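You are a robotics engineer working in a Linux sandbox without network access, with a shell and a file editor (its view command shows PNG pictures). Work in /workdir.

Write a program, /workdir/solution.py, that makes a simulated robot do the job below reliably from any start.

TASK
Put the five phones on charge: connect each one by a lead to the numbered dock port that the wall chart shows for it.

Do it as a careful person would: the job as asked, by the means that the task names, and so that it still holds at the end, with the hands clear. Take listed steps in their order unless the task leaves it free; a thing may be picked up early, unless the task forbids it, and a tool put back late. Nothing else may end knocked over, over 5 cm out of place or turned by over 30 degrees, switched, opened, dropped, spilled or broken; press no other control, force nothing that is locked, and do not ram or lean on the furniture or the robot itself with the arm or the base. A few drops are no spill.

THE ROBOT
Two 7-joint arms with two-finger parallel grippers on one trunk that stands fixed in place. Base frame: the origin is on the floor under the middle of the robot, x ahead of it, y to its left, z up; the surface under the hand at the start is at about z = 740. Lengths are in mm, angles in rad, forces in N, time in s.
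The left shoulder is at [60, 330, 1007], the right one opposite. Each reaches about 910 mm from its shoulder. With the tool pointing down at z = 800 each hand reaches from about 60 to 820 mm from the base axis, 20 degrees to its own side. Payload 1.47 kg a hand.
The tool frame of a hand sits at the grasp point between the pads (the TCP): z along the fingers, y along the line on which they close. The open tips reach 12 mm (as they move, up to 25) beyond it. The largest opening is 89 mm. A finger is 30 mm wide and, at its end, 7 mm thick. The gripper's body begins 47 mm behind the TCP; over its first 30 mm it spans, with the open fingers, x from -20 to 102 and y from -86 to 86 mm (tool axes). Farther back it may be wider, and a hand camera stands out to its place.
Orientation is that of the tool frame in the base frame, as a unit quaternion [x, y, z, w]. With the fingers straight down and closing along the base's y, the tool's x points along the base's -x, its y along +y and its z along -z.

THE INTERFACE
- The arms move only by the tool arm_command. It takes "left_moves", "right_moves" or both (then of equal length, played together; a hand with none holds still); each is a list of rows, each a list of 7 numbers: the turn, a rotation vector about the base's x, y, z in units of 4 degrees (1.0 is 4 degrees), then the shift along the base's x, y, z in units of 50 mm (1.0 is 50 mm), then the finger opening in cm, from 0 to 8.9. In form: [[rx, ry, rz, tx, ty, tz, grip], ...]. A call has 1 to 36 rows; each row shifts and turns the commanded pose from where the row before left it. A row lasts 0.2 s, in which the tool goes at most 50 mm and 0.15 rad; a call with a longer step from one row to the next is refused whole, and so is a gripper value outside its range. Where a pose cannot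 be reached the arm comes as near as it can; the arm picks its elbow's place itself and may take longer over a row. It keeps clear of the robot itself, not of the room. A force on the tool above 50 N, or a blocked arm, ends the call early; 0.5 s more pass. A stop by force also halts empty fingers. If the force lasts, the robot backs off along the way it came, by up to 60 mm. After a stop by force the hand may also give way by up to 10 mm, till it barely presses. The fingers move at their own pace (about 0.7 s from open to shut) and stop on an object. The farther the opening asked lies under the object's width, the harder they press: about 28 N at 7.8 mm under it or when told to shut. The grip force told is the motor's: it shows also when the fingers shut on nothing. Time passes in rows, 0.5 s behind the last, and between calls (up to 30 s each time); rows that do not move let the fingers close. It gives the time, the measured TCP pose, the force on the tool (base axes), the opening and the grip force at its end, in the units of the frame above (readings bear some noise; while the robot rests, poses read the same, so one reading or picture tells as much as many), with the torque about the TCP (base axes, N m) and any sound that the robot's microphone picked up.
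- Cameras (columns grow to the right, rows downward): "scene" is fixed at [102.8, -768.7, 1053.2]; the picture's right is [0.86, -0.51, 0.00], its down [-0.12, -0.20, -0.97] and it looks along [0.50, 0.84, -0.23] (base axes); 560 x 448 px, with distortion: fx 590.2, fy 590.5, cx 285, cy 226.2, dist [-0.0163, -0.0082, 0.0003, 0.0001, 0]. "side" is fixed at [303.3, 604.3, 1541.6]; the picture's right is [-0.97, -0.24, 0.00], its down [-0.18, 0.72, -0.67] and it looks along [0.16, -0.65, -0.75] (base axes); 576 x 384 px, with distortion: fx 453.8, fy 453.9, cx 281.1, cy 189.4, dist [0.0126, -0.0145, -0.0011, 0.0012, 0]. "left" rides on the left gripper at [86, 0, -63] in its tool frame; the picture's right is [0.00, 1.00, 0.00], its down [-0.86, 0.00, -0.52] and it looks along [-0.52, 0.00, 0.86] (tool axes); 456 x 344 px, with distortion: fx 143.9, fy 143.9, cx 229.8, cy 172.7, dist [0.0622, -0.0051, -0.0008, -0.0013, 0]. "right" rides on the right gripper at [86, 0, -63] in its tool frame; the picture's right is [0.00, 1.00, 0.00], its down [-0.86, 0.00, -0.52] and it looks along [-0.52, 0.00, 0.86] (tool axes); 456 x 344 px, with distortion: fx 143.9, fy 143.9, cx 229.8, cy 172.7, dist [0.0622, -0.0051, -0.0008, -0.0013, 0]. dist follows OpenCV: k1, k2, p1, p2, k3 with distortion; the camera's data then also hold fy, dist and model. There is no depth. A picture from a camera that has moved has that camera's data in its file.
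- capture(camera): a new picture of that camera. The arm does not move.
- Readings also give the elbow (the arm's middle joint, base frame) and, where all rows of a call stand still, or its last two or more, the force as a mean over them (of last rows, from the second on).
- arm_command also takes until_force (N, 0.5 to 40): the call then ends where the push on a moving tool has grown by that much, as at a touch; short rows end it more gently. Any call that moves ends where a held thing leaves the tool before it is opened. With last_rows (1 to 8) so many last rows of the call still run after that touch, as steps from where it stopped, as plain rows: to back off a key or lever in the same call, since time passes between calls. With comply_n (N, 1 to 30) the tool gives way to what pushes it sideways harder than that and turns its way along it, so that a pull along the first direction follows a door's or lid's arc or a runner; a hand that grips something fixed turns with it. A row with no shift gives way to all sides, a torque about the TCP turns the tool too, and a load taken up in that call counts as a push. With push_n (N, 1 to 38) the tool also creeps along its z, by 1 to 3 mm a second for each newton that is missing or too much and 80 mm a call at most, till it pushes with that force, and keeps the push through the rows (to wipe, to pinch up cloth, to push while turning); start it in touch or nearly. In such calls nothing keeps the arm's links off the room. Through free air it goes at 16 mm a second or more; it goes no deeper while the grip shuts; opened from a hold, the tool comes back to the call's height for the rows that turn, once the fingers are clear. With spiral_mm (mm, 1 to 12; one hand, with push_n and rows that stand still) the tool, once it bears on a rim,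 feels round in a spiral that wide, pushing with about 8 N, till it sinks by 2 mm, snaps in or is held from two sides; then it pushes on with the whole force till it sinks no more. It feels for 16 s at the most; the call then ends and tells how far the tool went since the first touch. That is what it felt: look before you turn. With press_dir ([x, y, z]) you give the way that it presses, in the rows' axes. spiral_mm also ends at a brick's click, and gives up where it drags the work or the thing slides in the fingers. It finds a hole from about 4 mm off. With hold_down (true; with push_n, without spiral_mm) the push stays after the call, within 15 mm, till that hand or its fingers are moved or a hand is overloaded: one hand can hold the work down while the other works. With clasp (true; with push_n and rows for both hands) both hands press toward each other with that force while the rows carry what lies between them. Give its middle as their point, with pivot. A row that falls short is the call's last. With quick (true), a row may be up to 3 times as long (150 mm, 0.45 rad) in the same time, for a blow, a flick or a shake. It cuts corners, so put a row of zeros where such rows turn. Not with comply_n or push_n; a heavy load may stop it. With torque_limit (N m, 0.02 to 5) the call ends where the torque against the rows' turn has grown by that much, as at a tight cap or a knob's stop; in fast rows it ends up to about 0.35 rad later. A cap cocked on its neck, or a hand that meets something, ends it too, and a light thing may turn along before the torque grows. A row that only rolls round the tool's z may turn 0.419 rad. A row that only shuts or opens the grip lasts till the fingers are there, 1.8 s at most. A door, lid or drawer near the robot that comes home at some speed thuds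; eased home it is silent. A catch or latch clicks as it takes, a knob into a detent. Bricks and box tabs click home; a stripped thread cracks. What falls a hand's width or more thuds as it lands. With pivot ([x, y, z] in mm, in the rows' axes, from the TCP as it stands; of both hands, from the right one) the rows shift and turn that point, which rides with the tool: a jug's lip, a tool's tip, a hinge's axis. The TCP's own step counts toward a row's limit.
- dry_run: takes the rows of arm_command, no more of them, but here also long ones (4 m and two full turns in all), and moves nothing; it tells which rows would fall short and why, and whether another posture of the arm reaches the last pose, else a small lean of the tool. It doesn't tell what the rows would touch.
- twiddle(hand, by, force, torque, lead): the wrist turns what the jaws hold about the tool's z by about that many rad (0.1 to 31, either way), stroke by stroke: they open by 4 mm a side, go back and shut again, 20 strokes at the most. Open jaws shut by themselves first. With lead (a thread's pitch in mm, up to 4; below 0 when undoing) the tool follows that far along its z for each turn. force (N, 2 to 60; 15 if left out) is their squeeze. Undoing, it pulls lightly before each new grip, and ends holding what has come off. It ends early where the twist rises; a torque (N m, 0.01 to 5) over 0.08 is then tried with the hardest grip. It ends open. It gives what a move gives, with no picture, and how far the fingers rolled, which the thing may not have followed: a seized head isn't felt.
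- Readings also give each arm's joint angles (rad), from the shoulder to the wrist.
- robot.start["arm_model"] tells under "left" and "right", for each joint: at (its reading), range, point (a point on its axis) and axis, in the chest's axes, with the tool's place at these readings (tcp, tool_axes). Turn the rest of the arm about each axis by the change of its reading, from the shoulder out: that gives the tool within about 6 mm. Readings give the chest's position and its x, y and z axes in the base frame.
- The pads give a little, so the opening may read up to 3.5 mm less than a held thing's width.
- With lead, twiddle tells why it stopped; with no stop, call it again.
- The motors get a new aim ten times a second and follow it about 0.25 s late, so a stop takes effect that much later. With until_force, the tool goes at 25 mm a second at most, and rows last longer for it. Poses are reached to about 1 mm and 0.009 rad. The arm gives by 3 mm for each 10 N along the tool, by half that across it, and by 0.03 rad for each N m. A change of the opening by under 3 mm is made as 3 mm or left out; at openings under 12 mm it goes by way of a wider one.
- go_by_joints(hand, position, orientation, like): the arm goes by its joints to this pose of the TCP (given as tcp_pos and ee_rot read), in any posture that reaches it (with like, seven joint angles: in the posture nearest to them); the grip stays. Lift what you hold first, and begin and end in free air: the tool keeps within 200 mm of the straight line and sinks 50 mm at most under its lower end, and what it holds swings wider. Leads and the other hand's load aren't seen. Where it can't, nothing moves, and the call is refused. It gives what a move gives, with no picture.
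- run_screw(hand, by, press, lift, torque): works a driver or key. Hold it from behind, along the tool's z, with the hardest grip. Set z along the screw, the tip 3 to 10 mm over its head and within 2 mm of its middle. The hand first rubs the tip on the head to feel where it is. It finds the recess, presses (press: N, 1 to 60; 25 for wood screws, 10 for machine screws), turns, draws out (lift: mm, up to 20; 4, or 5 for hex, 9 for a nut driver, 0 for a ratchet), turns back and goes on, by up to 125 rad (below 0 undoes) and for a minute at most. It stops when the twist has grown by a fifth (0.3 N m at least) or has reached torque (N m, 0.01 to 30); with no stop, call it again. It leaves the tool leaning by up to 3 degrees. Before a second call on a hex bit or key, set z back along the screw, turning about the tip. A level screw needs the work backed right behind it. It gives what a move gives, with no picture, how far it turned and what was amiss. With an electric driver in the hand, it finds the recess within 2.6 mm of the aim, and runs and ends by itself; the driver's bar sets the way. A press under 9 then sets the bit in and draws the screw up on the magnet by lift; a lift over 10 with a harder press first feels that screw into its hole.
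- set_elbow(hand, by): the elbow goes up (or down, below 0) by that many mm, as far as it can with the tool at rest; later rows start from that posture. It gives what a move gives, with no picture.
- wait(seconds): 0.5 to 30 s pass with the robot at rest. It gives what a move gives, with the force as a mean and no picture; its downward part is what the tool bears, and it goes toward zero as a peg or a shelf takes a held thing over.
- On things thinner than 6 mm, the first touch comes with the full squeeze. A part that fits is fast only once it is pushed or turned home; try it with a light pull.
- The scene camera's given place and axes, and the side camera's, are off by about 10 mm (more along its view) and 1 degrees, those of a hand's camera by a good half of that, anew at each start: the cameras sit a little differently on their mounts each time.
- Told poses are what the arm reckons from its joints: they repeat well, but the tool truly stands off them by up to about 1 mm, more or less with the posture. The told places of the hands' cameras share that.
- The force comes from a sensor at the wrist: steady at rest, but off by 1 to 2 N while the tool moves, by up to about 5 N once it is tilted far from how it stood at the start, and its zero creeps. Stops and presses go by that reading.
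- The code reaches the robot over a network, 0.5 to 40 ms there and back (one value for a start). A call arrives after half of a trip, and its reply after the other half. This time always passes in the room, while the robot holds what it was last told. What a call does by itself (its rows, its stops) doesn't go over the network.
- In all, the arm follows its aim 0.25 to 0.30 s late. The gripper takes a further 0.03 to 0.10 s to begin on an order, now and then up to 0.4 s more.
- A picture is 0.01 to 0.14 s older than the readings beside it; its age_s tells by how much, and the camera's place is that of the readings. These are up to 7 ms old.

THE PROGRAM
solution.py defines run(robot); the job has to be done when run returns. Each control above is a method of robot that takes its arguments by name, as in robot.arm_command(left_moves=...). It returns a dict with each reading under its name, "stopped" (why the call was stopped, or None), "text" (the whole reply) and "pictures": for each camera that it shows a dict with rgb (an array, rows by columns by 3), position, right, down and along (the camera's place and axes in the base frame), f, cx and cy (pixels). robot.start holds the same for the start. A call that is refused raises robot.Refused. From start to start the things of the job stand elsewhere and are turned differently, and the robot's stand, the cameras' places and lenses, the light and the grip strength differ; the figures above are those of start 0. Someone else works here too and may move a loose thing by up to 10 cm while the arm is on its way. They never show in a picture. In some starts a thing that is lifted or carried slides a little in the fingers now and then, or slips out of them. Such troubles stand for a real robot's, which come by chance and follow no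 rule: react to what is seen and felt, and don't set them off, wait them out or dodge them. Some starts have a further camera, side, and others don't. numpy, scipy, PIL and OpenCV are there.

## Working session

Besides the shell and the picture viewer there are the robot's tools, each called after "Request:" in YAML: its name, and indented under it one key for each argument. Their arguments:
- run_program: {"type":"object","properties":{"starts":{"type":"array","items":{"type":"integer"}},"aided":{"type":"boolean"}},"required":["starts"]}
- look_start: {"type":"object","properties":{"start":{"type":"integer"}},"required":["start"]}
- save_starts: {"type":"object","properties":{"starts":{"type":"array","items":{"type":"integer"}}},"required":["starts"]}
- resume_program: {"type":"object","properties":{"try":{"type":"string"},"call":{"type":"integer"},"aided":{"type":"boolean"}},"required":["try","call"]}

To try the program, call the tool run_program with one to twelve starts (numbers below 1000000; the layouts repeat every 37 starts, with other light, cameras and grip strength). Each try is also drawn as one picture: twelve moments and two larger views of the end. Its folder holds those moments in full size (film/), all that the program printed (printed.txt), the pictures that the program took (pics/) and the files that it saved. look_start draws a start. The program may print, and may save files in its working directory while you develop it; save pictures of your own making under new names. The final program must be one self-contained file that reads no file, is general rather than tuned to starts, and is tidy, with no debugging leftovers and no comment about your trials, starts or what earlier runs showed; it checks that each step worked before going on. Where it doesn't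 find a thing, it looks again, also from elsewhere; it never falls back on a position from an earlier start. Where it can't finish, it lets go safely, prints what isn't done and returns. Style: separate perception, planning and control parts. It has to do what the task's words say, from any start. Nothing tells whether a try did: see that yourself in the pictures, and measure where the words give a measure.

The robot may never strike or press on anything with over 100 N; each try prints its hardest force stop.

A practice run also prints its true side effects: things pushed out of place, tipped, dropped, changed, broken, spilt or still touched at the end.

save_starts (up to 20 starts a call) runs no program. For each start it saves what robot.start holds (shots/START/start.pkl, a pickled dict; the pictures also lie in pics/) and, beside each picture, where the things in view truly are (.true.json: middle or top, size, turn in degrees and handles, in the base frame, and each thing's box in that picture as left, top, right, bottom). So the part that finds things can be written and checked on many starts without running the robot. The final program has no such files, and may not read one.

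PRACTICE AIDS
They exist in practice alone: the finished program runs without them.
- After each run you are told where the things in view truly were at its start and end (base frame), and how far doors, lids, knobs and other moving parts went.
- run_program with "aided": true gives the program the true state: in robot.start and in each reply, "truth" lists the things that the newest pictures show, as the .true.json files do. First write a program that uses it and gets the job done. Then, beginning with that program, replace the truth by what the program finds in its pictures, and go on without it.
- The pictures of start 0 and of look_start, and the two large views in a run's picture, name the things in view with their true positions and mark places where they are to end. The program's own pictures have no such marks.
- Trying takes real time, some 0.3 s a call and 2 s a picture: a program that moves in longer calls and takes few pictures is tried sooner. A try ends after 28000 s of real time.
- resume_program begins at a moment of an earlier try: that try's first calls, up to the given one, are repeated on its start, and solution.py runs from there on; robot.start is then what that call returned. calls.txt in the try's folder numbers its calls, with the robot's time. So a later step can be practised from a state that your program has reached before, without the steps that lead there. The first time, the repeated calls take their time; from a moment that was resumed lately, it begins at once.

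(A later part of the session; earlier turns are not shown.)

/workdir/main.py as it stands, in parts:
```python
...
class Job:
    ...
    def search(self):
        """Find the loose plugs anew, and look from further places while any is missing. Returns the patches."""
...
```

```bash
cd /workdir && cat > sm.py <<'EOF'
import sys,glob,re
V='-v' in sys.argv
for d in sorted(glob.glob('/workdir/runs/'+sys.argv[1])):
    print('==',d.split('/')[-1]); recs=['']; 
    for l in open(d+'/log.txt'):
        l=l.rstrip()
        if l.startswith('   #'):
            m=re.match(r'\s+#(\d+) shot (\d+) \w+ (\w+)',l)
            if m and m[3]=='inspect': recs[-1]+=f' #{m[2]}'
            if m and m[3]=='survey' and not re.search(r'S\d+$',recs[-1]): recs[-1]+=f' S{m[2]}'
            if re.search('pop|passed its limit|out of reach|left the|thud|block',l) and not l.startswith('   #2 '): recs[-1]+=' !!'+l.split()[0]+' '+re.sub(r'.* q (\[.*?\]|\S+) ','',l)[:40]
            continue
        if l.startswith(('dock','cal','chart','HELD','JOINT')) and not V: continue
        if l.startswith('STATE') and '-s' not in sys.argv:
            w=[x for x in l[6:].split(' | ') if '?' in x]
            if w: recs[-1]+=' MISSING '+' '.join(w)
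            continue
        l=re.sub(r"(\w\w)\w+ lead's (\w)\w+ plug into (phone . from the left|port .)",lambda m:m[1]+m[2].upper() if l.startswith(('TASK','Not','PRESS')) else '',l)
        l=re.sub(r'\s+',' ',l).replace('[ ','[').replace(' ]',']').replace('. ',' ').replace('.]',']').replace('[740.0, 749.0]','').replace('[740.0, 748.0]','').replace('INSPECT True','I').replace('crowding','c').replace('width','w').replace('None','')
        l=re.sub(r'run \[-?0 -?0\]','',l).replace(' c 0 ',' '); l=re.sub(r'(\S) 0\]( |$)',r'\1]\2',l) if 'RELAY' in l or 'TASK' in l else l
        l=re.sub(r'err \[(\S+) (\S+)\] (\S+)',lambda m:m[0] if max(abs(float(m[1])),abs(float(m[2])))>2.6 or abs(float(m[3]))>4 else '',l)
        l=re.sub(r'(\[| )(-?\d+)\.\d( -?\d+)(\.\d)?\]',r'\1\2\3]',l) if l.startswith(('I ','TASK','RELAY')) else l
        if l.startswith(('TASK','TANGLE','STATE','REAL','Stop','Trace')): recs.append(l.replace('TASK ',''))
        else: recs[-1]+=' '+l
    out=''
    for r in recs:
        r=re.sub(r'\s+',' ',r).strip()
        plain=re.fullmatch(r'(\w\w\w) (\[[^\]]*\] )?#(\d+) I \[[^\]]*\] (-?\d+) [\d.]+ (RELAY to (\[[^\]]*\])|GRIP) rest [01]\.\d w [\d.]+( c \d)?( SEATED \(0, 0\) \[[^\]]*\])?( S\d+)?',r)
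        if plain and '-a' not in sys.argv and (plain[6] or plain[8]): out+=' '+(plain[1].lower()+(plain[6] if not re.match(r'\[-72 ',plain[6]) else '') if plain[6] else plain[1])+'#'+plain[3]+(plain[9] or '')
        else:
            if out: print(out)
            out=''; print(r)
    if out: print(out)
EOF
python sm.py '022*'
```

```text
== 022_start0
S16
TANGLE wh/bl wh&bl=1.0
 puw#24 pus#25 piw#26 pis#27 grw#28 grr#29 whw#30 whs#31 blw[-125 208]#32 bls#33 S34
TANGLE wh/bl wh&bl=1.0
 blw[-77 220.1]#42 whs[-57 190.1]#43 blw[-147 187]#44 whs#45 blw[-125 208]#46 S47
TANGLE
 whS#55
blS #57 I [-108 158] 9 0.83 GRIP rest 0.4 w 12.9 SEATED (0, 1.4) [6.2 0.1 0.4]
 puS#59 piS#61 grR#63 S65 piW#69 S71 grW#75 S77
blW [-125 208] #81 I [-97 234] 42 0.88 RELAY to [-115 200] rest 0.9 w 16.1 run [-40 -0.4] S82
 puW#86 S88
blW #92 I [-71 243] 22 0.84 S93
blW #97 I [-72 243] 22 0.88 S98
blW #102 I [-72 243.3] 23 0.87 S103
 whW#107 S109
blW #113 I [-71 243] 24 0.42 GRIP rest 0.5 w 16.1 run [-59.9 -1.1] !!#624 heard: pop | TOUCH S114
Stopped: dev abort. Not done: blW.
REAL 1307 cpu 58
== 022_start10
S16
TANGLE wh/bl pu/pi wh&bl=-1.5 pu&pi=-0.5
whS [-72 188.2] #24 I [-137 152] -1 0.89 RELAY to [-62 196.2] rest 1.1 w 12.2 run [18]
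whW [-72 312] #25 I [-133 203] -14 0.93 [740.0, 751.0] RELAY to [-125 243.5] CORD [-229 211.6] rest 1.1 w 2.7 S26
piS [-72 -52] #30 I [-111 -22] 15 0.86 RELAY to [-72 -52] rest 0.8 w 12.2 run [-38 0]
 grw#31 puw[-135 89.6]#32 pus[-88 62]#33 grr#34
blS [-98 149] #35 I [-93 108] -24 0.88 RELAY to [-108 141] rest 1.0 w 12.2 run [18 -0]
piW [-72 0] #36 I [-124 30] 12 0.87 S37
 puw#41
blS [-98 149] #42 I [-106 141] -2 0.8
blS [-98 149] #43 I [-107 141] -2 0.8
blS [-98 149] #44 I [-106 141] -2 0.8
whW [-72 312] #45 I [-124 237] -5 0.9 [740.0, 750.0] RELAY to [-72 312] rest 1.2 w 16.0
 whs#46 blw[-115 204]#47
piW [-72 0] #48 I [-124 30] 13 0.86 RELAY to [-72 0] rest 1.0 w 16.0 c 1 run [-40 0.6] S49
TANGLE wh/bl wh&bl=-1.0
 whs[-87 235.9]#57 blw[-47 269.9]#58
whS [-87 285] #59 #60 I [-58 251] -17 0.9 RELAY to [-103 237] rest 1.2 w 12.2 c 24 run [36]
blW [-125 208] #61 #62 I [-94 258] 19 0.86 [739.0, 751.0] RELAY to [-125 204] rest 0.9 w 16.0 run [24 -0]
whS [-72 260] #63 I [-105 227] -9 0.89 RELAY to [-72 260] rest 1.3 w 12.2 run [-24]
 bls#64 S65 blw[-115 208]#69 S70
TANGLE wh/bl
 whS#78 blS#80
puS #82 I [-74 59] 17 0.75 GRIP rest 1.2 w 12.2 SEATED (0, 1.4) [6.9 0.6 -0.4]
 piS#84 grR#86 S88 piW#92 S94 grW#98 S100
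blW [-125 208] #104 I [-75 219] -2 0.69 RELAY to [-125 200] rest 1.1 w 16.0 c 1 run [18 -0] S105
 blw[-165 200]#109 S110 puW#114 S116
blW #120 I [-133 198] -55 0.76 RELAY to [-115 196] FLIP rest 1.1 w 16.3 run [-52 -0.3] S121 !!#704 left hand out of reach, approached as fa !!#705 left hand out of reach, approached as fa S122
blW #125 I [-95 195] -13 0.79 GRIP rest 1.1 w 16.0 run [12 0] SEATED (0, 0) [5.9 0.3 0.4] S127
 whW#131
REAL 1777 cpu 79
== 022_start101
S16
TANGLE bl/wh gr/pi wh&bl=-1.0 pi&gr=0.5
grW [-72 -138.3] #24 I [-151 -154] 10 0.81 RELAY to [-62 -142.3] rest 0.8 w 15.9 run [-32 -0]
whW [-125 312] #25 I [-95 248] 35 0.93 RELAY to [-125 312] FLIP rest 0.5 w 15.9
 whs#26
blW [-98 206] #27 I [-111 159] 2 0.78 [740.0, 750.0] RELAY to [-88 206] rest 0.7 w 15.9
 bls#28 puw#29 pus#30 piw[-125 0]#31
piS [-72 -52] #32 I [-66 -112.4] 24 0.86 RELAY to [-72 -52] rest 0.8 w 12.6 run [12]
 grw#33 grr#34
whW [-125 312] #35 I [-107 290] 35 0.94 RELAY to [-125 312] FLIP rest 0.6 w 15.9 S36
TANGLE bl/wh gr/pi wh&bl=-1.0
 whs[-87 243.9]#44 blw[-57 285.9]#45
whS [-87 285] #46 I [-80 245] 23 0.91 !!#261 left hand out of reach, approached as fa RELAY to [-117 289] FLIP rest 0.9 w 12.6
 blw[-125 208]#47
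whS [-72 260] #48 I [-121 280.5] 36 0.91 RELAY to [-72 260] rest 2.0 w 12.6
whW [-72 312] #49 I [-127 311] 18 0.92 RELAY to [-72 312] FLIP rest 0.6 w 15.9 S50
TANGLE wh/bl gr/pi
 whS#58 blS#60 puS#62 piS#64 grR#66 S68
piW [-125 0] #72 I [-95 35] 28 0.59 RELAY to [-115 -20] CORD [-184 -31] rest 0.9 w 1.9 c 3 S73
 grW#77 S79
piW #83 I [-131 20] 34 0.45 GRIP rest 1.0 w 15.9 c 5 S84
piW #88 I [-88 7] 25 0.68 RELAY to [-155 -48] rest 1.0 w 15.9 run [-87 5] S89
piW #98 I [-144 -42.3] 25 0.69 [739.0, 751.0] GRIP rest 0.8 w 3.0 run [-85.6 -12.7] S99
blW [-125 208] #103 I [-80 216] -16 0.8 RELAY to [-115 172] rest 0.8 w 16.3 run [6] S104
 blw[-115 180]#113 S114
puW #118 I [-49 59] 62 EDGE 0.75 err [-0 0] 90 [739.0, 759.0] RELAY to [-72 99.8] CORD [-65 26] rest 1.4 w 2.2 S119
Stopped: dev abort. Not done: whW. Not done: blW. Not done: puW. Not done: piW.
REAL 1490 cpu 69
== 022_start2
S16
TANGLE bl/wh pi/pu wh&bl=-1.0 pu&pi=-1.0
whW [-125 312] #24 I [-75 264] 12 0.96 RELAY to [-125 312] FLIP rest 0.5 w 15.8
 whs#25 blw[-125 208]#26 bls#27 piw#28 pis#29 grw#30 grr#31 pus#32 puw#33 S34
TANGLE bl/wh pi/pu wh&bl=-1.0 pu&pi=-1.0
 whs[-77 243.9]#42
blW [-57 257.9] #43 I [-119 209] -2 0.91 [740.0, 750.0] RELAY to [-57 281.9] rest 0.7 w 15.8
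 whs[-77 305]#44
blW [-125 208] #45 I [-57 280] 8 0.89 RELAY to [-125 208] rest 0.8 w 15.8 c 11
 whs#46
whW [-72 312] #47 I [-113 321] 11 0.94 RELAY to [-72 312] FLIP rest 0.7 w 15.8 S48 !!#282 left hand out of reach, approached as fa !!#283 left hand out of reach, approached as fa S49
TANGLE pi/pu pu&pi=-1.0
 pus[-87 31.9]#56 piw[-47 65.9]#57 pus[-147 65]#58 piw#59 pus#60 S61
TANGLE
 whS#69 blS#71 puS#73 piS#75 grR#77 S79 piW#83 S85 grW#89 S91
blW [-125 208] #95 I [-86 233] 33 0.88 RELAY to [-115 200] rest 0.6 w 15.8 run [-18] S96
puW #100 I [-83 121] 13 0.85 RELAY to [-72 100] rest 7.2 w 0.0 c 1 run [30] S101
puW #105 I [-73 125] 20 0.85 RELAY to [-78 84] CORD [-160 83] rest 0.7 w 2.2 c 10 S106
puW #110 I [-86 120] 23 0.73 RELAY to [-62 84] rest 0.9 w 15.8 run [-43 -1] S111
puW #115 I [-55 84] 3 0.8 RELAY to [-122 100] CORD [-123 77] rest 0.7 w 2.5 S116
 whW#120 S122
blW #126 I [-117 201.4] -114 0.54 err [-0 -0] -180 S127
Stopped: dev abort. Not done: blW. Not done: puW.
REAL 1482 cpu 69
```

```bash
cd /workdir && ls && wc -l src/*.py && cat src/00_head.py src/10_things.py src/20_geometry.py
```

```text
__pycache__
cam.py
data.py
dev
e1.py
ed.py
explib.py
fit1.py
lay.py
main.py
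mk.py
pics
pr.sh
runs
rv.py
sh.py
shots
sm.py
solution.py
src
src_orderW
src_pre_hook
src_pre_stack
start0
t_cal.py
t_chart.py
t_close.py
t_crop.py
t_ev.py
t_hold.py
t_joint.py
t_lay.py
t_pitch.py
t_pl.py
t_plan.py
t_plug.py
t_push.py
t_seq.py
t_tk.py
t_top.py
t_under.py
tmp
tools.py
   17 src/00_head.py
   62 src/10_things.py
  113 src/20_geometry.py
   81 src/30_view.py
  122 src/35_dock.py
  115 src/40_chart.py
  353 src/45_plugs.py
  352 src/50_plan.py
  220 src/60_control.py
  379 src/70_job.py
 1814 total
"""Put five phones on charge: lead each one to the dock port that the wall chart gives it.

Parts: known things, geometry, perception, planning, control, and the job itself.
Lengths are in mm, forces in N and angles in degrees unless a name says otherwise.

The dock frame has its origin on the table, under the middle of the dock's face:
x points into the dock, y along it to the left and z up.
"""
from dataclasses import dataclass, field, replace
from itertools import combinations, product

import cv2
import numpy as np
from scipy import ndimage
from scipy.optimize import least_squares, linear_sum_assignment, minimize
from scipy.spatial.transform import Rotation


# ======================================================================================
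# Known things: sizes and colours, but no places
# ======================================================================================

TABLE_HEIGHT = 740.0
BAYS = 5
PITCH = 104.0
PORT_Y = PITCH * (2 - np.arange(BAYS))          # ports and their labels, from left to right
PHONE_Y = PORT_Y + PITCH / 2                    # phone cradles, from left to right
LABEL_WIDTH, LABEL_HEIGHT, LABEL_Z = 66.6, 30.4, 19.0
PORT_Z, PHONE_FACE_X, PHONE_SOCKET_Z = 19.6, 2.0, 48.9
TABLE_DEPTH = 270.0                             # before the dock, at the least
WALL_DISTANCE = 250.0                           # roughly; it only sets the scale of the chart

FINGER_LENGTH = 25.0                            # beyond the TCP, when nearly shut
FINGER_WIDTH = 30.0
FINGER_THICKNESS = 7.0
KNUCKLE_THICKNESS = 11.5
FINGER_PROFILE = ((0, 16.9, 17, 40, 45, 55, 62, 67),      # height above the finger's end, and
                  (7, 7, 11.5, 11.5, 16, 23, 30, 45))     # how far out it reaches from its pad


@dataclass(frozen=True)
class PlugKind:
    """A plug's sizes. Places along it count from its middle towards its tip."""
    name: str
    width: float
    height: float
    rear: float         # rear and front of the moulded body
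    front: float
    tip: float
    tip_width: float
    tip_height: float
    grip: float         # where the TCP holds it
    travel: float       # how deep the tip goes into its socket


WIDE = PlugKind("wide", 16.0, 9.0, -13.0, 13.0, 22.0, 12.0, 4.5, -5.0, 8.0)
SLIM = PlugKind("slim", 12.0, 8.0, -11.0, 12.5, 19.0, 8.3, 2.6, -4.5, 6.5)
ROUND = PlugKind("round", 9.0, 9.0, -14.0, 9.0, 23.0, 3.5, 3.5, -8.0, 13.5)
RELIEF_LENGTH, RELIEF_WIDTH = 8.0, 5.5
LEAD_LENGTH, CORD_LENGTH, CORD_WIDTH = 450.0, 395.0, 3.2


@dataclass(frozen=True)
class Lead:
    """A lead: a wide plug at one end and `phone_plug` at the other."""
    name: str
    phone_plug: PlugKind
    colour: tuple       # red, green and blue of a lit face, as multiples of the table's
    shades: tuple       # how much darker and lighter it can look


LEADS = (Lead("white", SLIM, (1.16, 1.23, 1.45), (0.72, 1.35)),
         Lead("black", SLIM, (0.31, 0.33, 0.40), (0.30, 1.60)),
         Lead("purple", SLIM, (0.61, 0.48, 1.08), (0.50, 1.45)),
         Lead("pink", SLIM, (1.20, 0.78, 1.14), (0.55, 1.30)),
         Lead("grey", ROUND, (0.65, 0.71, 0.86), (0.68, 1.20)))
METAL_COLOUR, METAL_SHADES = (0.72, 0.75, 0.87), (0.55, 2.2)
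TABLE_SHADES = (0.55, 1.2)


# ======================================================================================
# Geometry
# ======================================================================================

UP = np.array([0.0, 0.0, 1.0])


def turn(axis, degrees):
    return Rotation.from_euler(axis, degrees, degrees=True).as_matrix()


def heading(yaw):
    return np.array([np.cos(np.radians(yaw)), np.sin(np.radians(yaw)), 0.0])


def wrap(degrees):
    return (degrees + 180.0) % 360.0 - 180.0


def hand_axes(yaw=0.0, tilt=0.0, roll=0.0):
    """Tool axes: fingers down and the camera behind them, then tilted ahead, rolled and yawed."""
    return turn("z", yaw) @ turn("x", roll) @ turn("y", -tilt) @ np.diag([-1.0, 1.0, -1.0])


@dataclass
class Pose:
    """A frame, given by its origin and its axes (columns) in an outer frame."""
    origin: np.ndarray
    axes: np.ndarray

    def __post_init__(self):
        self.origin = np.array(self.origin, float)

    def outer(self, points):
        return np.asarray(points, float) @ self.axes.T + self.origin

    def inner(self, points):
        return (np.asarray(points, float) - self.origin) @ self.axes

    def __matmul__(self, other):
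        return Pose(self.outer(other.origin), self.axes @ other.axes)

    def inverse(self):
        return Pose(self.inner(np.zeros(3)), self.axes.T)

    def shifted(self, by):
        return Pose(self.origin + by, self.axes)

    def at_height(self, z):
        return Pose([*self.origin[:2], z], self.axes)


def level_pose(x, y, z, yaw):
    return Pose([x, y, z], turn("z", yaw))


class Kinematics:
    """One arm's model: finds a posture, elbow out and clear of the joint limits, for a pose."""

    EASY_POSTURE = np.array([-0.5, 0.7, 1.0, 2.2, -0.8, 0.9, -2.0])
    STIFFNESS = np.array([0.0, 0.5, 1.0, 0.0, 0.0, 0.0, 0.0])
    LIMIT_MARGIN = 0.55

    def __init__(self, start, side):
        model = start["arm_model"][side]
        self.chest = Pose(start["chest position"], np.array(start["chest axes"]).T)
        self.at = np.array(model["at"])
        self.axis = np.array(model["axis"]) / np.linalg.norm(model["axis"], axis=1)[:, None]
        self.point = np.array(model["point"])
        self.low, self.high = np.array(model["range"]).T
        self.low[[1, 5]] = 0.0  # shoulder and wrist stay on one side of their singular postures
        axes = Rotation.from_matrix(np.array(model["tool_axes"]).T).as_matrix()
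        self.tool = Pose(model["tcp"], axes)

    def _forward(self, joints):
        """The tool's pose and its Jacobian, in the chest's axes."""
        turns = Rotation.from_rotvec(self.axis * (joints - self.at)[:, None]).as_matrix()
        frame, axes, points = Pose(np.zeros(3), np.eye(3)), [], []
        for rotation, axis, point in zip(turns, self.axis, self.point):
            axes.append(frame.axes @ axis)
            points.append(frame.outer(point))
            frame = frame @ Pose(point - rotation @ point, rotation)
        tool = frame @ self.tool
        return tool, np.vstack([np.cross(axes, tool.origin - points).T, np.transpose(axes)])

    def posture(self, pose):
        """Joint angles for a pose in the base frame and the least room to a limit (rad), or None."""
        goal = self.chest.inverse() @ pose
        weight = np.repeat([0.1, 30.0], 3)

        def crowding(joints):
            return (np.maximum(joints - self.high + self.LIMIT_MARGIN, 0)
                    + np.minimum(joints - self.low - self.LIMIT_MARGIN, 0))

        def residual(joints):
            tool = self._forward(joints)[0]
            miss = np.r_[tool.origin - goal.origin,
                         Rotation.from_matrix(tool.axes @ goal.axes.T).as_rotvec()]
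            return np.r_[weight * miss, 0.1 * self.STIFFNESS * (joints - self.EASY_POSTURE),
                         0.4 * crowding(joints)]

        def jacobian(joints):
            return np.vstack([weight[:, None] * self._forward(joints)[1], np.diag(0.1 * self.STIFFNESS),
                              np.diag(0.4 * (crowding(joints) != 0))])

        for wrist in (-2.0, 1.0):
            seed = np.r_[self.EASY_POSTURE[:6], wrist]
            fit = least_squares(residual, seed, jacobian, bounds=(self.low, self.high), max_nfev=60,
                                ftol=1e-5)
            if np.abs(fit.fun[:6]).max() < 0.1:
                return fit.x, float(np.minimum(fit.x - self.low, self.high - fit.x).min())
        return None
```

```bash
cd /workdir && cat src/50_plan.py
```

```text
# ======================================================================================
# Planning
# ======================================================================================

FINGER_GAP = 3.2            # between each open finger and the plug
CROWDED = 15.0              # mm^2 of other things in the fingers' way
WAITING_X = -72.0           # how far before the dock a plug is laid down
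DRAWN_BACK_X = -125.0       # and how far if another plug needs the port before it
LANE_REACH = 38.0           # how far to either side of its socket a cord gets in the fingers' way
ASTRAY = 14.0               # a plug this far from its lane is moved
ELBOW_ROOM = 24.0           # that a plug keeps from its neighbours and their cords
LONG_SPAN = 200.0           # a cord between sockets this far apart runs over the waiting plugs
MOST_TURN = 100.0
PATIENCE = 2                # setbacks after which other plugs get their turn


@dataclass(eq=False)
class Task:
    """One plug, the socket that it has to go into, and the lane (its y) where it waits till then.

    `under` holds the leads that lie on top of its lead.
    """
    lead: Lead
    kind: PlugKind
    socket: np.ndarray
    socket_name: str
    lane: float
    under: set = field(default_factory=set)
    plug: Plug = None
    joined: bool = False
    shifts: int = 0
    setbacks: int = 0

    @property
    def seated_place(self):
        """Where the plug's middle is when it is home."""
        return self.socket + [self.kind.travel - self.kind.tip, 0, 0]

    @property
    def lost(self):
        return not self.joined and self.plug is None

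    def __str__(self):
        return f"{self.lead.name} lead's {self.kind.name} plug into {self.socket_name}"


def plan_tasks(bays, port_of, plugs):
    """Give each phone the nearest lead that fits its socket, and make a task of each plug."""
    cost = np.zeros((BAYS, BAYS))
    for (row, lead), (column, bay) in product(enumerate(LEADS), enumerate(bays)):
        ys = [plug.centre[1] for plug in plugs if plug.lead is lead]
        cost[row, column] = (1e6 * abs(bay.socket_width - lead.phone_plug.tip_width)
                             + ((np.mean(ys) - PHONE_Y[column]) ** 2 if ys else 0.0))
    tasks = []
    for lead, bay in zip(LEADS, linear_sum_assignment(cost)[1]):
        phone = np.array([PHONE_FACE_X, PHONE_Y[bay], PHONE_SOCKET_Z])
        port = np.array([0.0, PORT_Y[port_of[bay]], PORT_Z])
        tasks += [Task(lead, lead.phone_plug, phone, f"phone {bay + 1} from the left", phone[1]),
                  Task(lead, WIDE, port, f"port {port_of[bay] + 1}", phone[1] + PITCH / 2)]
    return tasks


@dataclass
class Hold:
    """A place to shut the fingers: on a plug, or on its cord.

    With a run-in, the fingers come down at its first pose and push other cords away as they slide along it.
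    """
    pose: Pose          # on the table under the TCP, with x towards the plug's tip
    width: float
    on_plug: bool = True
    run_in: tuple = ()
    crowding: float = 0.0       # how much of other things lies where the fingers come down (mm^2)

    @property
    def clean(self):
        return self.on_plug and self.crowding < CROWDED

    @property
    def opening(self):
        return max(self.width + 2 * FINGER_GAP, 13.0)

    @property
    def entry(self):
        return self.way[0]

    @property
    def way(self):
        return [replace(self, pose=pose, run_in=()) for pose in (*self.run_in, self.pose)]

    def hand(self, flip=0.0, roll=0.0):
        """The hand there, with the finger ends on the table. A flip of 180 has it facing back."""
        return self.pose @ Pose(FINGER_LENGTH * UP, hand_axes(flip, 0, roll))

    def footprint(self):
        """Points of the table that have to be clear for the fingers to take nothing else."""
        half = np.array([FINGER_WIDTH / 2 + 2, self.opening / 2 + FINGER_THICKNESS + 1])
        return self.pose.outer(plane_grid([*-half, 0], [0, 1, 0], [1, 0, 0], 2 * half[::-1] + 1, 1.0))


def plug_hold(plug):
    return Hold(plug.pose @ level_pose(plug.kind.grip, 0, 0, 0), plug.width)


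def cord_holds(cord):
    """Holds along a traced cord, from the plug outwards."""
    holds = []
    for middle in range(4, len(cord) - 3):
        chord = cord[middle - 3] - cord[middle + 3]
        place = cord[middle - 3:middle + 4].mean(axis=0)
        holds.append(Hold(level_pose(*place[:2], 0, np.degrees(np.arctan2(chord[1], chord[0]))), CORD_WIDTH, False))
    return holds


def hits_fixture(hold, tasks):
    """Whether the fingers, on their way down, would meet the dock or a plug in its socket."""
    y = np.arange(-280.0, 320.0, 4.0)
    solid = [np.c_[0 * y, y, 0 * y + PHONE_SOCKET_Z + 7]]
    for task in tasks:
        if task.joined:
            x = np.arange(-48.0, 0.0, 3.0)
            half = np.where(x > -28, task.kind.width, RELIEF_WIDTH) / 2
            solid += [task.socket + np.c_[x, side * half, 0 * x + task.kind.height / 2] for side in (1, -1)]
    along, across, height = np.abs(hold.pose.inner(np.concatenate(solid))).T
    outline = hold.opening / 2 + np.interp(height, *FINGER_PROFILE)
    return bool(((along < FINGER_WIDTH / 2 + 2) & (across < outline + 1)).any())


def hits_bottle(hand, bottle):
    """Whether the camera, behind a low hand, would come too near these points of the spray bottle."""
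    camera = hand.outer([CAMERA_IN_HAND[0], 0, 0])
    return bool((np.linalg.norm(bottle[:, :2] - camera[:2], axis=1) < 42).any())


def run_ins(plug, tasks):
    """The ways on which open fingers can slide to a plug: from ahead of it, and astride its cord."""
    hold = plug_hold(plug)
    ahead, behind = ([hold.pose @ level_pose(way * distance, 0, 0, 0) for distance in range(6, most, 6)]
                     for way, most in ((1, 55), (-1, 25)))
    ways = [] if hits_fixture(hold, tasks) else [()]
    for poses in (ahead, behind + [other.pose for other in cord_holds(plug.cord)]) if ways else ():
        for count, pose in enumerate(poses):
            if hits_fixture(replace(hold, pose=pose), tasks) or pose.axes[:, 0] @ hold.pose.axes[:, 0] < 0.4:
                break
            ways.append(tuple(poses[count::-2]))
    return ways


def choose_hold(patch, task, tasks):
    """The best hold on the plug, or else a free one on its cord, or None."""
    clutter = patch.clutter(task.plug) | ~patch.known
    holds = [replace(plug_hold(task.plug), run_in=run_in) for run_in in run_ins(task.plug, tasks)]
    holds += [hold for hold in cord_holds(task.plug.cord) if not hits_fixture(hold, tasks)]
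    holds = [replace(hold, crowding=float(patch.sample(clutter, hold.entry.footprint(), outside=1.0).sum()))
             for hold in holds]

    def cost(hold):
        far = np.linalg.norm(hold.entry.pose.origin - plug_hold(task.plug).pose.origin)
        if hold.clean:
            return far / 8 + hold.crowding / 2 if hold.run_in else 0.0
        return far / 8 + (45 + hold.crowding / 2 if hold.on_plug else 30 + hold.crowding)

    safe = [hold for hold in holds if hold.crowding < (4 if hold.on_plug else 1) * CROWDED]
    return min(safe if task.setbacks <= PATIENCE else holds, key=cost, default=None)


def mouth_pose(task, grip_height):
    """The hand with the plug's tip just at its socket; it took the plug at a TCP height."""
    kind = task.kind
    return Pose(task.socket + [kind.grip - kind.tip, 0, grip_height - kind.height / 2], hand_axes())


def ready_to_connect(task, hold):
    """Whether the plug can go from this hold into its socket, without being laid down better first."""
    return (hold.clean and (not hold.run_in or task.shifts > 0)
            and not task.plug.on_edge and abs(task.plug.yaw) < MOST_TURN)


def partner(task, tasks):
    return next(other for other in tasks if other.lead is task.lead and other is not task)


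def loose_others(task, tasks):
    return [other for other in tasks if other is not task and other.plug is not None]


def moved(plug, x, y, yaw):
    """The plug in a new place, with its cord running on to where it lay before."""
    pose = level_pose(x, y, 0, yaw)
    cord = np.r_[pose.outer([[plug.kind.rear - RELIEF_LENGTH - 15, 0, 0]]), plug.cord[-1:]]
    return replace(plug, centre=pose.origin, yaw=yaw, on_edge=False, cord=cord)


def laid_at(plug, y, x=WAITING_X):
    """The plug lying in the lane at y, turned towards the dock as far as a wrist can at one go."""
    return moved(plug, x, y, plug.yaw - np.clip(plug.yaw, -MOST_TURN, MOST_TURN))


def carried(plug, hand_before, hand_after):
    """The plug after a hand has moved it."""
    pose = hand_after @ hand_before.inverse() @ plug.pose
    return moved(plug, *pose.origin[:2], float(np.degrees(np.arctan2(pose.axes[1, 0], pose.axes[0, 0]))))


def left_of(plug, other):
    """How far a plug lies to the left of another, judged beside the one that is further from the dock."""
    x = min(plug.centre[0], other.centre[0])
    return plug.y_at(x) - other.y_at(x)


def crossed(task, place, tasks):
    """The tasks whose loose plugs this one's passes on its way to a place."""
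    return [other for other in loose_others(task, tasks) if left_of(task.plug, other.plug) * left_of(place, other.plug) < 0]


def squeeze(task, place, tasks):
    """By how much a place for the plug falls short of the room and the side that it should have of each other.

    The plugs have to end in the order of their lanes. But a lead can't be lifted over
    one that lies on top of it: the two would be wound round each other.
    """
    short = [0.0]
    for other in loose_others(task, tasks):
        side = left_of(task.plug, other.plug) if other.lead in task.under else task.lane - other.lane
        short.append(max(ELBOW_ROOM - np.sign(side) * left_of(place, other.plug), 0.0))
    return float(np.linalg.norm(short))


def carry_height(task, start_y, place, tasks):
    """How high to lift a plug on its way to a place, to clear loose plugs and the cords of joined ones."""
    low, high = sorted((start_y, place.centre[1]))
    return max([45.0 if crossed(task, place, tasks) else 18.0]
               + [other.socket[2] + 12 for other in tasks if other.joined and low + 20 < other.socket[1] < high - 20])


def free_place(patch, task, wish, tasks, dragged):
    """The place nearest to the wished one where the fingers will find the plug free.

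    A plug that is dragged doesn't get over other cords, so its own has to lie clear of them there.
    """
    clutter = patch.clutter(task.plug)
    room = cv2.distanceTransform(np.uint8(~clutter), cv2.DIST_L2, 5) * patch.step
    others = without_specks(clutter & (patch.evidence[task.lead] < 0), 40 / patch.step ** 2)
    trail = plane_grid([-95, -9, 0], [0, 1, 0], [1, 0, 0], (20, 80), 2.0)

    def cost(place):
        clear = patch.sample(room, plug_hold(place).footprint()[::3, ::3], outside=10.0)
        fouled = patch.sample(others, place.pose.outer(trail)).mean() if dragged else 0.0
        return (np.linalg.norm((place.centre - wish.centre) * [0.6, 1, 0]) / 10 + 80 * fouled
                + (0.0 if dragged else squeeze(task, place, tasks) / 3)
                + np.interp(clear.min(), [0, 10], [7, 0]) + 15 * np.interp(clear, [0, 6], [1, 0]).mean())

    xs = np.arange(max(wish.centre[0] - 60, DRAWN_BACK_X - 40), wish.centre[0] + 11, 10)
    return min((laid_at(task.plug, wish.centre[1] + dy, x) for x, dy in product(xs, range(-48, 49, 4))), key=cost)


def others_between(task, one_y, other_y, tasks):
    """The tasks, besides this one, whose loose plugs lie between two places along the dock."""
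    low, high = sorted((one_y, other_y))
    return [other for other in loose_others(task, tasks) if low < other.plug.centre[1] < high]


def span(task, tasks):
    """From where to where along the dock the lead will run."""
    return sorted((task.socket[1], partner(task, tasks).socket[1]))


def has_to_wait(task, tasks):
    """Whether this is a wide plug whose lead would stretch across loose plugs, or wind round a loose lead."""
    low, high = span(task, tasks)
    passed = [other for other in loose_others(task, tasks)
              if other.kind is WIDE and (other.lane - task.lane) * (task.socket[1] - other.lane) > 0]
    return task.kind is WIDE and (any(other.lead in task.under for other in passed)
                                  or high - low > LONG_SPAN and bool(others_between(task, low, high, tasks)))


def blockers(task, tasks):
    """The tasks whose loose plugs lie close behind this one's socket, where its cord would bury them."""
    y = task.socket[1]
    return [other for other in others_between(task, y - LANE_REACH, y + LANE_REACH, tasks)
            if other.plug.centre[0] > (WAITING_X + DRAWN_BACK_X) / 2]


def waiting_place(task, tasks, due=None):
    """The plug lying in its lane, drawn back if another plug gets that lane's port first."""
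    taken = any(abs(other.socket[1] - task.lane) < LANE_REACH for other in tasks if other.joined or other is due)
    return laid_at(task.plug, task.lane, DRAWN_BACK_X if taken or has_to_wait(task, tasks) else WAITING_X)


def next_to_spread(tasks):
    """The next task to lay nearer to its lane and the place for its plug, or None twice.

    First come the moves that set two plugs in the right order, then those that get all the way.
    """
    moves = []
    for task in tasks:
        if task.plug is None or task.shifts + task.setbacks > PATIENCE + 1:
            continue
        goal = waiting_place(task, tasks)

        def off(place):
            return np.linalg.norm((place.centre - goal.centre) * [0.25, 1, 0])

        def cost(place):
            return off(place) + squeeze(task, place, tasks) ** 2 / 4

        place = goal
        if squeeze(task, goal, tasks) > 0:
            low, high = sorted((task.plug.centre[1], task.lane))
            places = product(np.arange(low - PITCH, high + PITCH, 4), np.linspace(WAITING_X, DRAWN_BACK_X, 3))
            place = min((laid_at(task.plug, y, x) for y, x in places), key=cost)
        sorts = bool(crossed(task, place, tasks)) and squeeze(task, place, tasks) < ELBOW_ROOM / 3
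        there = off(place) < ASTRAY
        if sorts or off(task.plug) > ASTRAY and cost(task.plug) - cost(place) > ASTRAY - there * ASTRAY:
            moves.append(((not (sorts or there), task.setbacks, not sorts, cost(place) - cost(task.plug)), task, place))
    return min(moves, key=lambda move: move[0], default=(None,) * 3)[1:]


def hooked_pair(tasks, linking):
    """Two neighbouring plugs whose leads are hooked into each other, or None.

    The leads come apart if the first plug is lifted over the second, and then the second over the first.
    """
    row = sorted((task for task in tasks if task.plug is not None), key=lambda task: -task.lane)
    for left, right in zip(row, row[1:]):
        turns = linking.get((left.lead, right.lead), 0.0)
        if abs(turns) > 0.7 and left_of(left.plug, right.plug) > 0:
            return (left, right) if turns > 0 else (right, left)
    return None


def next_step(tasks):
    """The next task, and the place to lay its plug at (None if it is to go into its socket).

    The phones get their plugs first, which ties each lead down. Then the wide plugs go in from
    right to left, each straight from its lane: one that is laid down beyond its own cord won't lie flat.
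    """
    def rank(task):
        trouble = max(end.setbacks for end in (task, partner(task, tasks)) if not end.joined) // (PATIENCE + 1)
        return (trouble, 1, has_to_wait(task, tasks), task.lane) if task.kind is WIDE else (trouble, 0, 0, -task.lane)

    def step_towards(due):
        for task in sorted(blockers(due, tasks), key=rank):
            if rank(task)[:3] <= rank(due)[:3] and not blockers(task, tasks):
                return task, None
            if max(task.shifts, task.setbacks) <= PATIENCE:
                return task, waiting_place(task, tasks, due)
        return due, None

    loose = [task for task in tasks if task.plug is not None]
    return step_towards(min(loose, key=rank)) if loose else (None, None)
```

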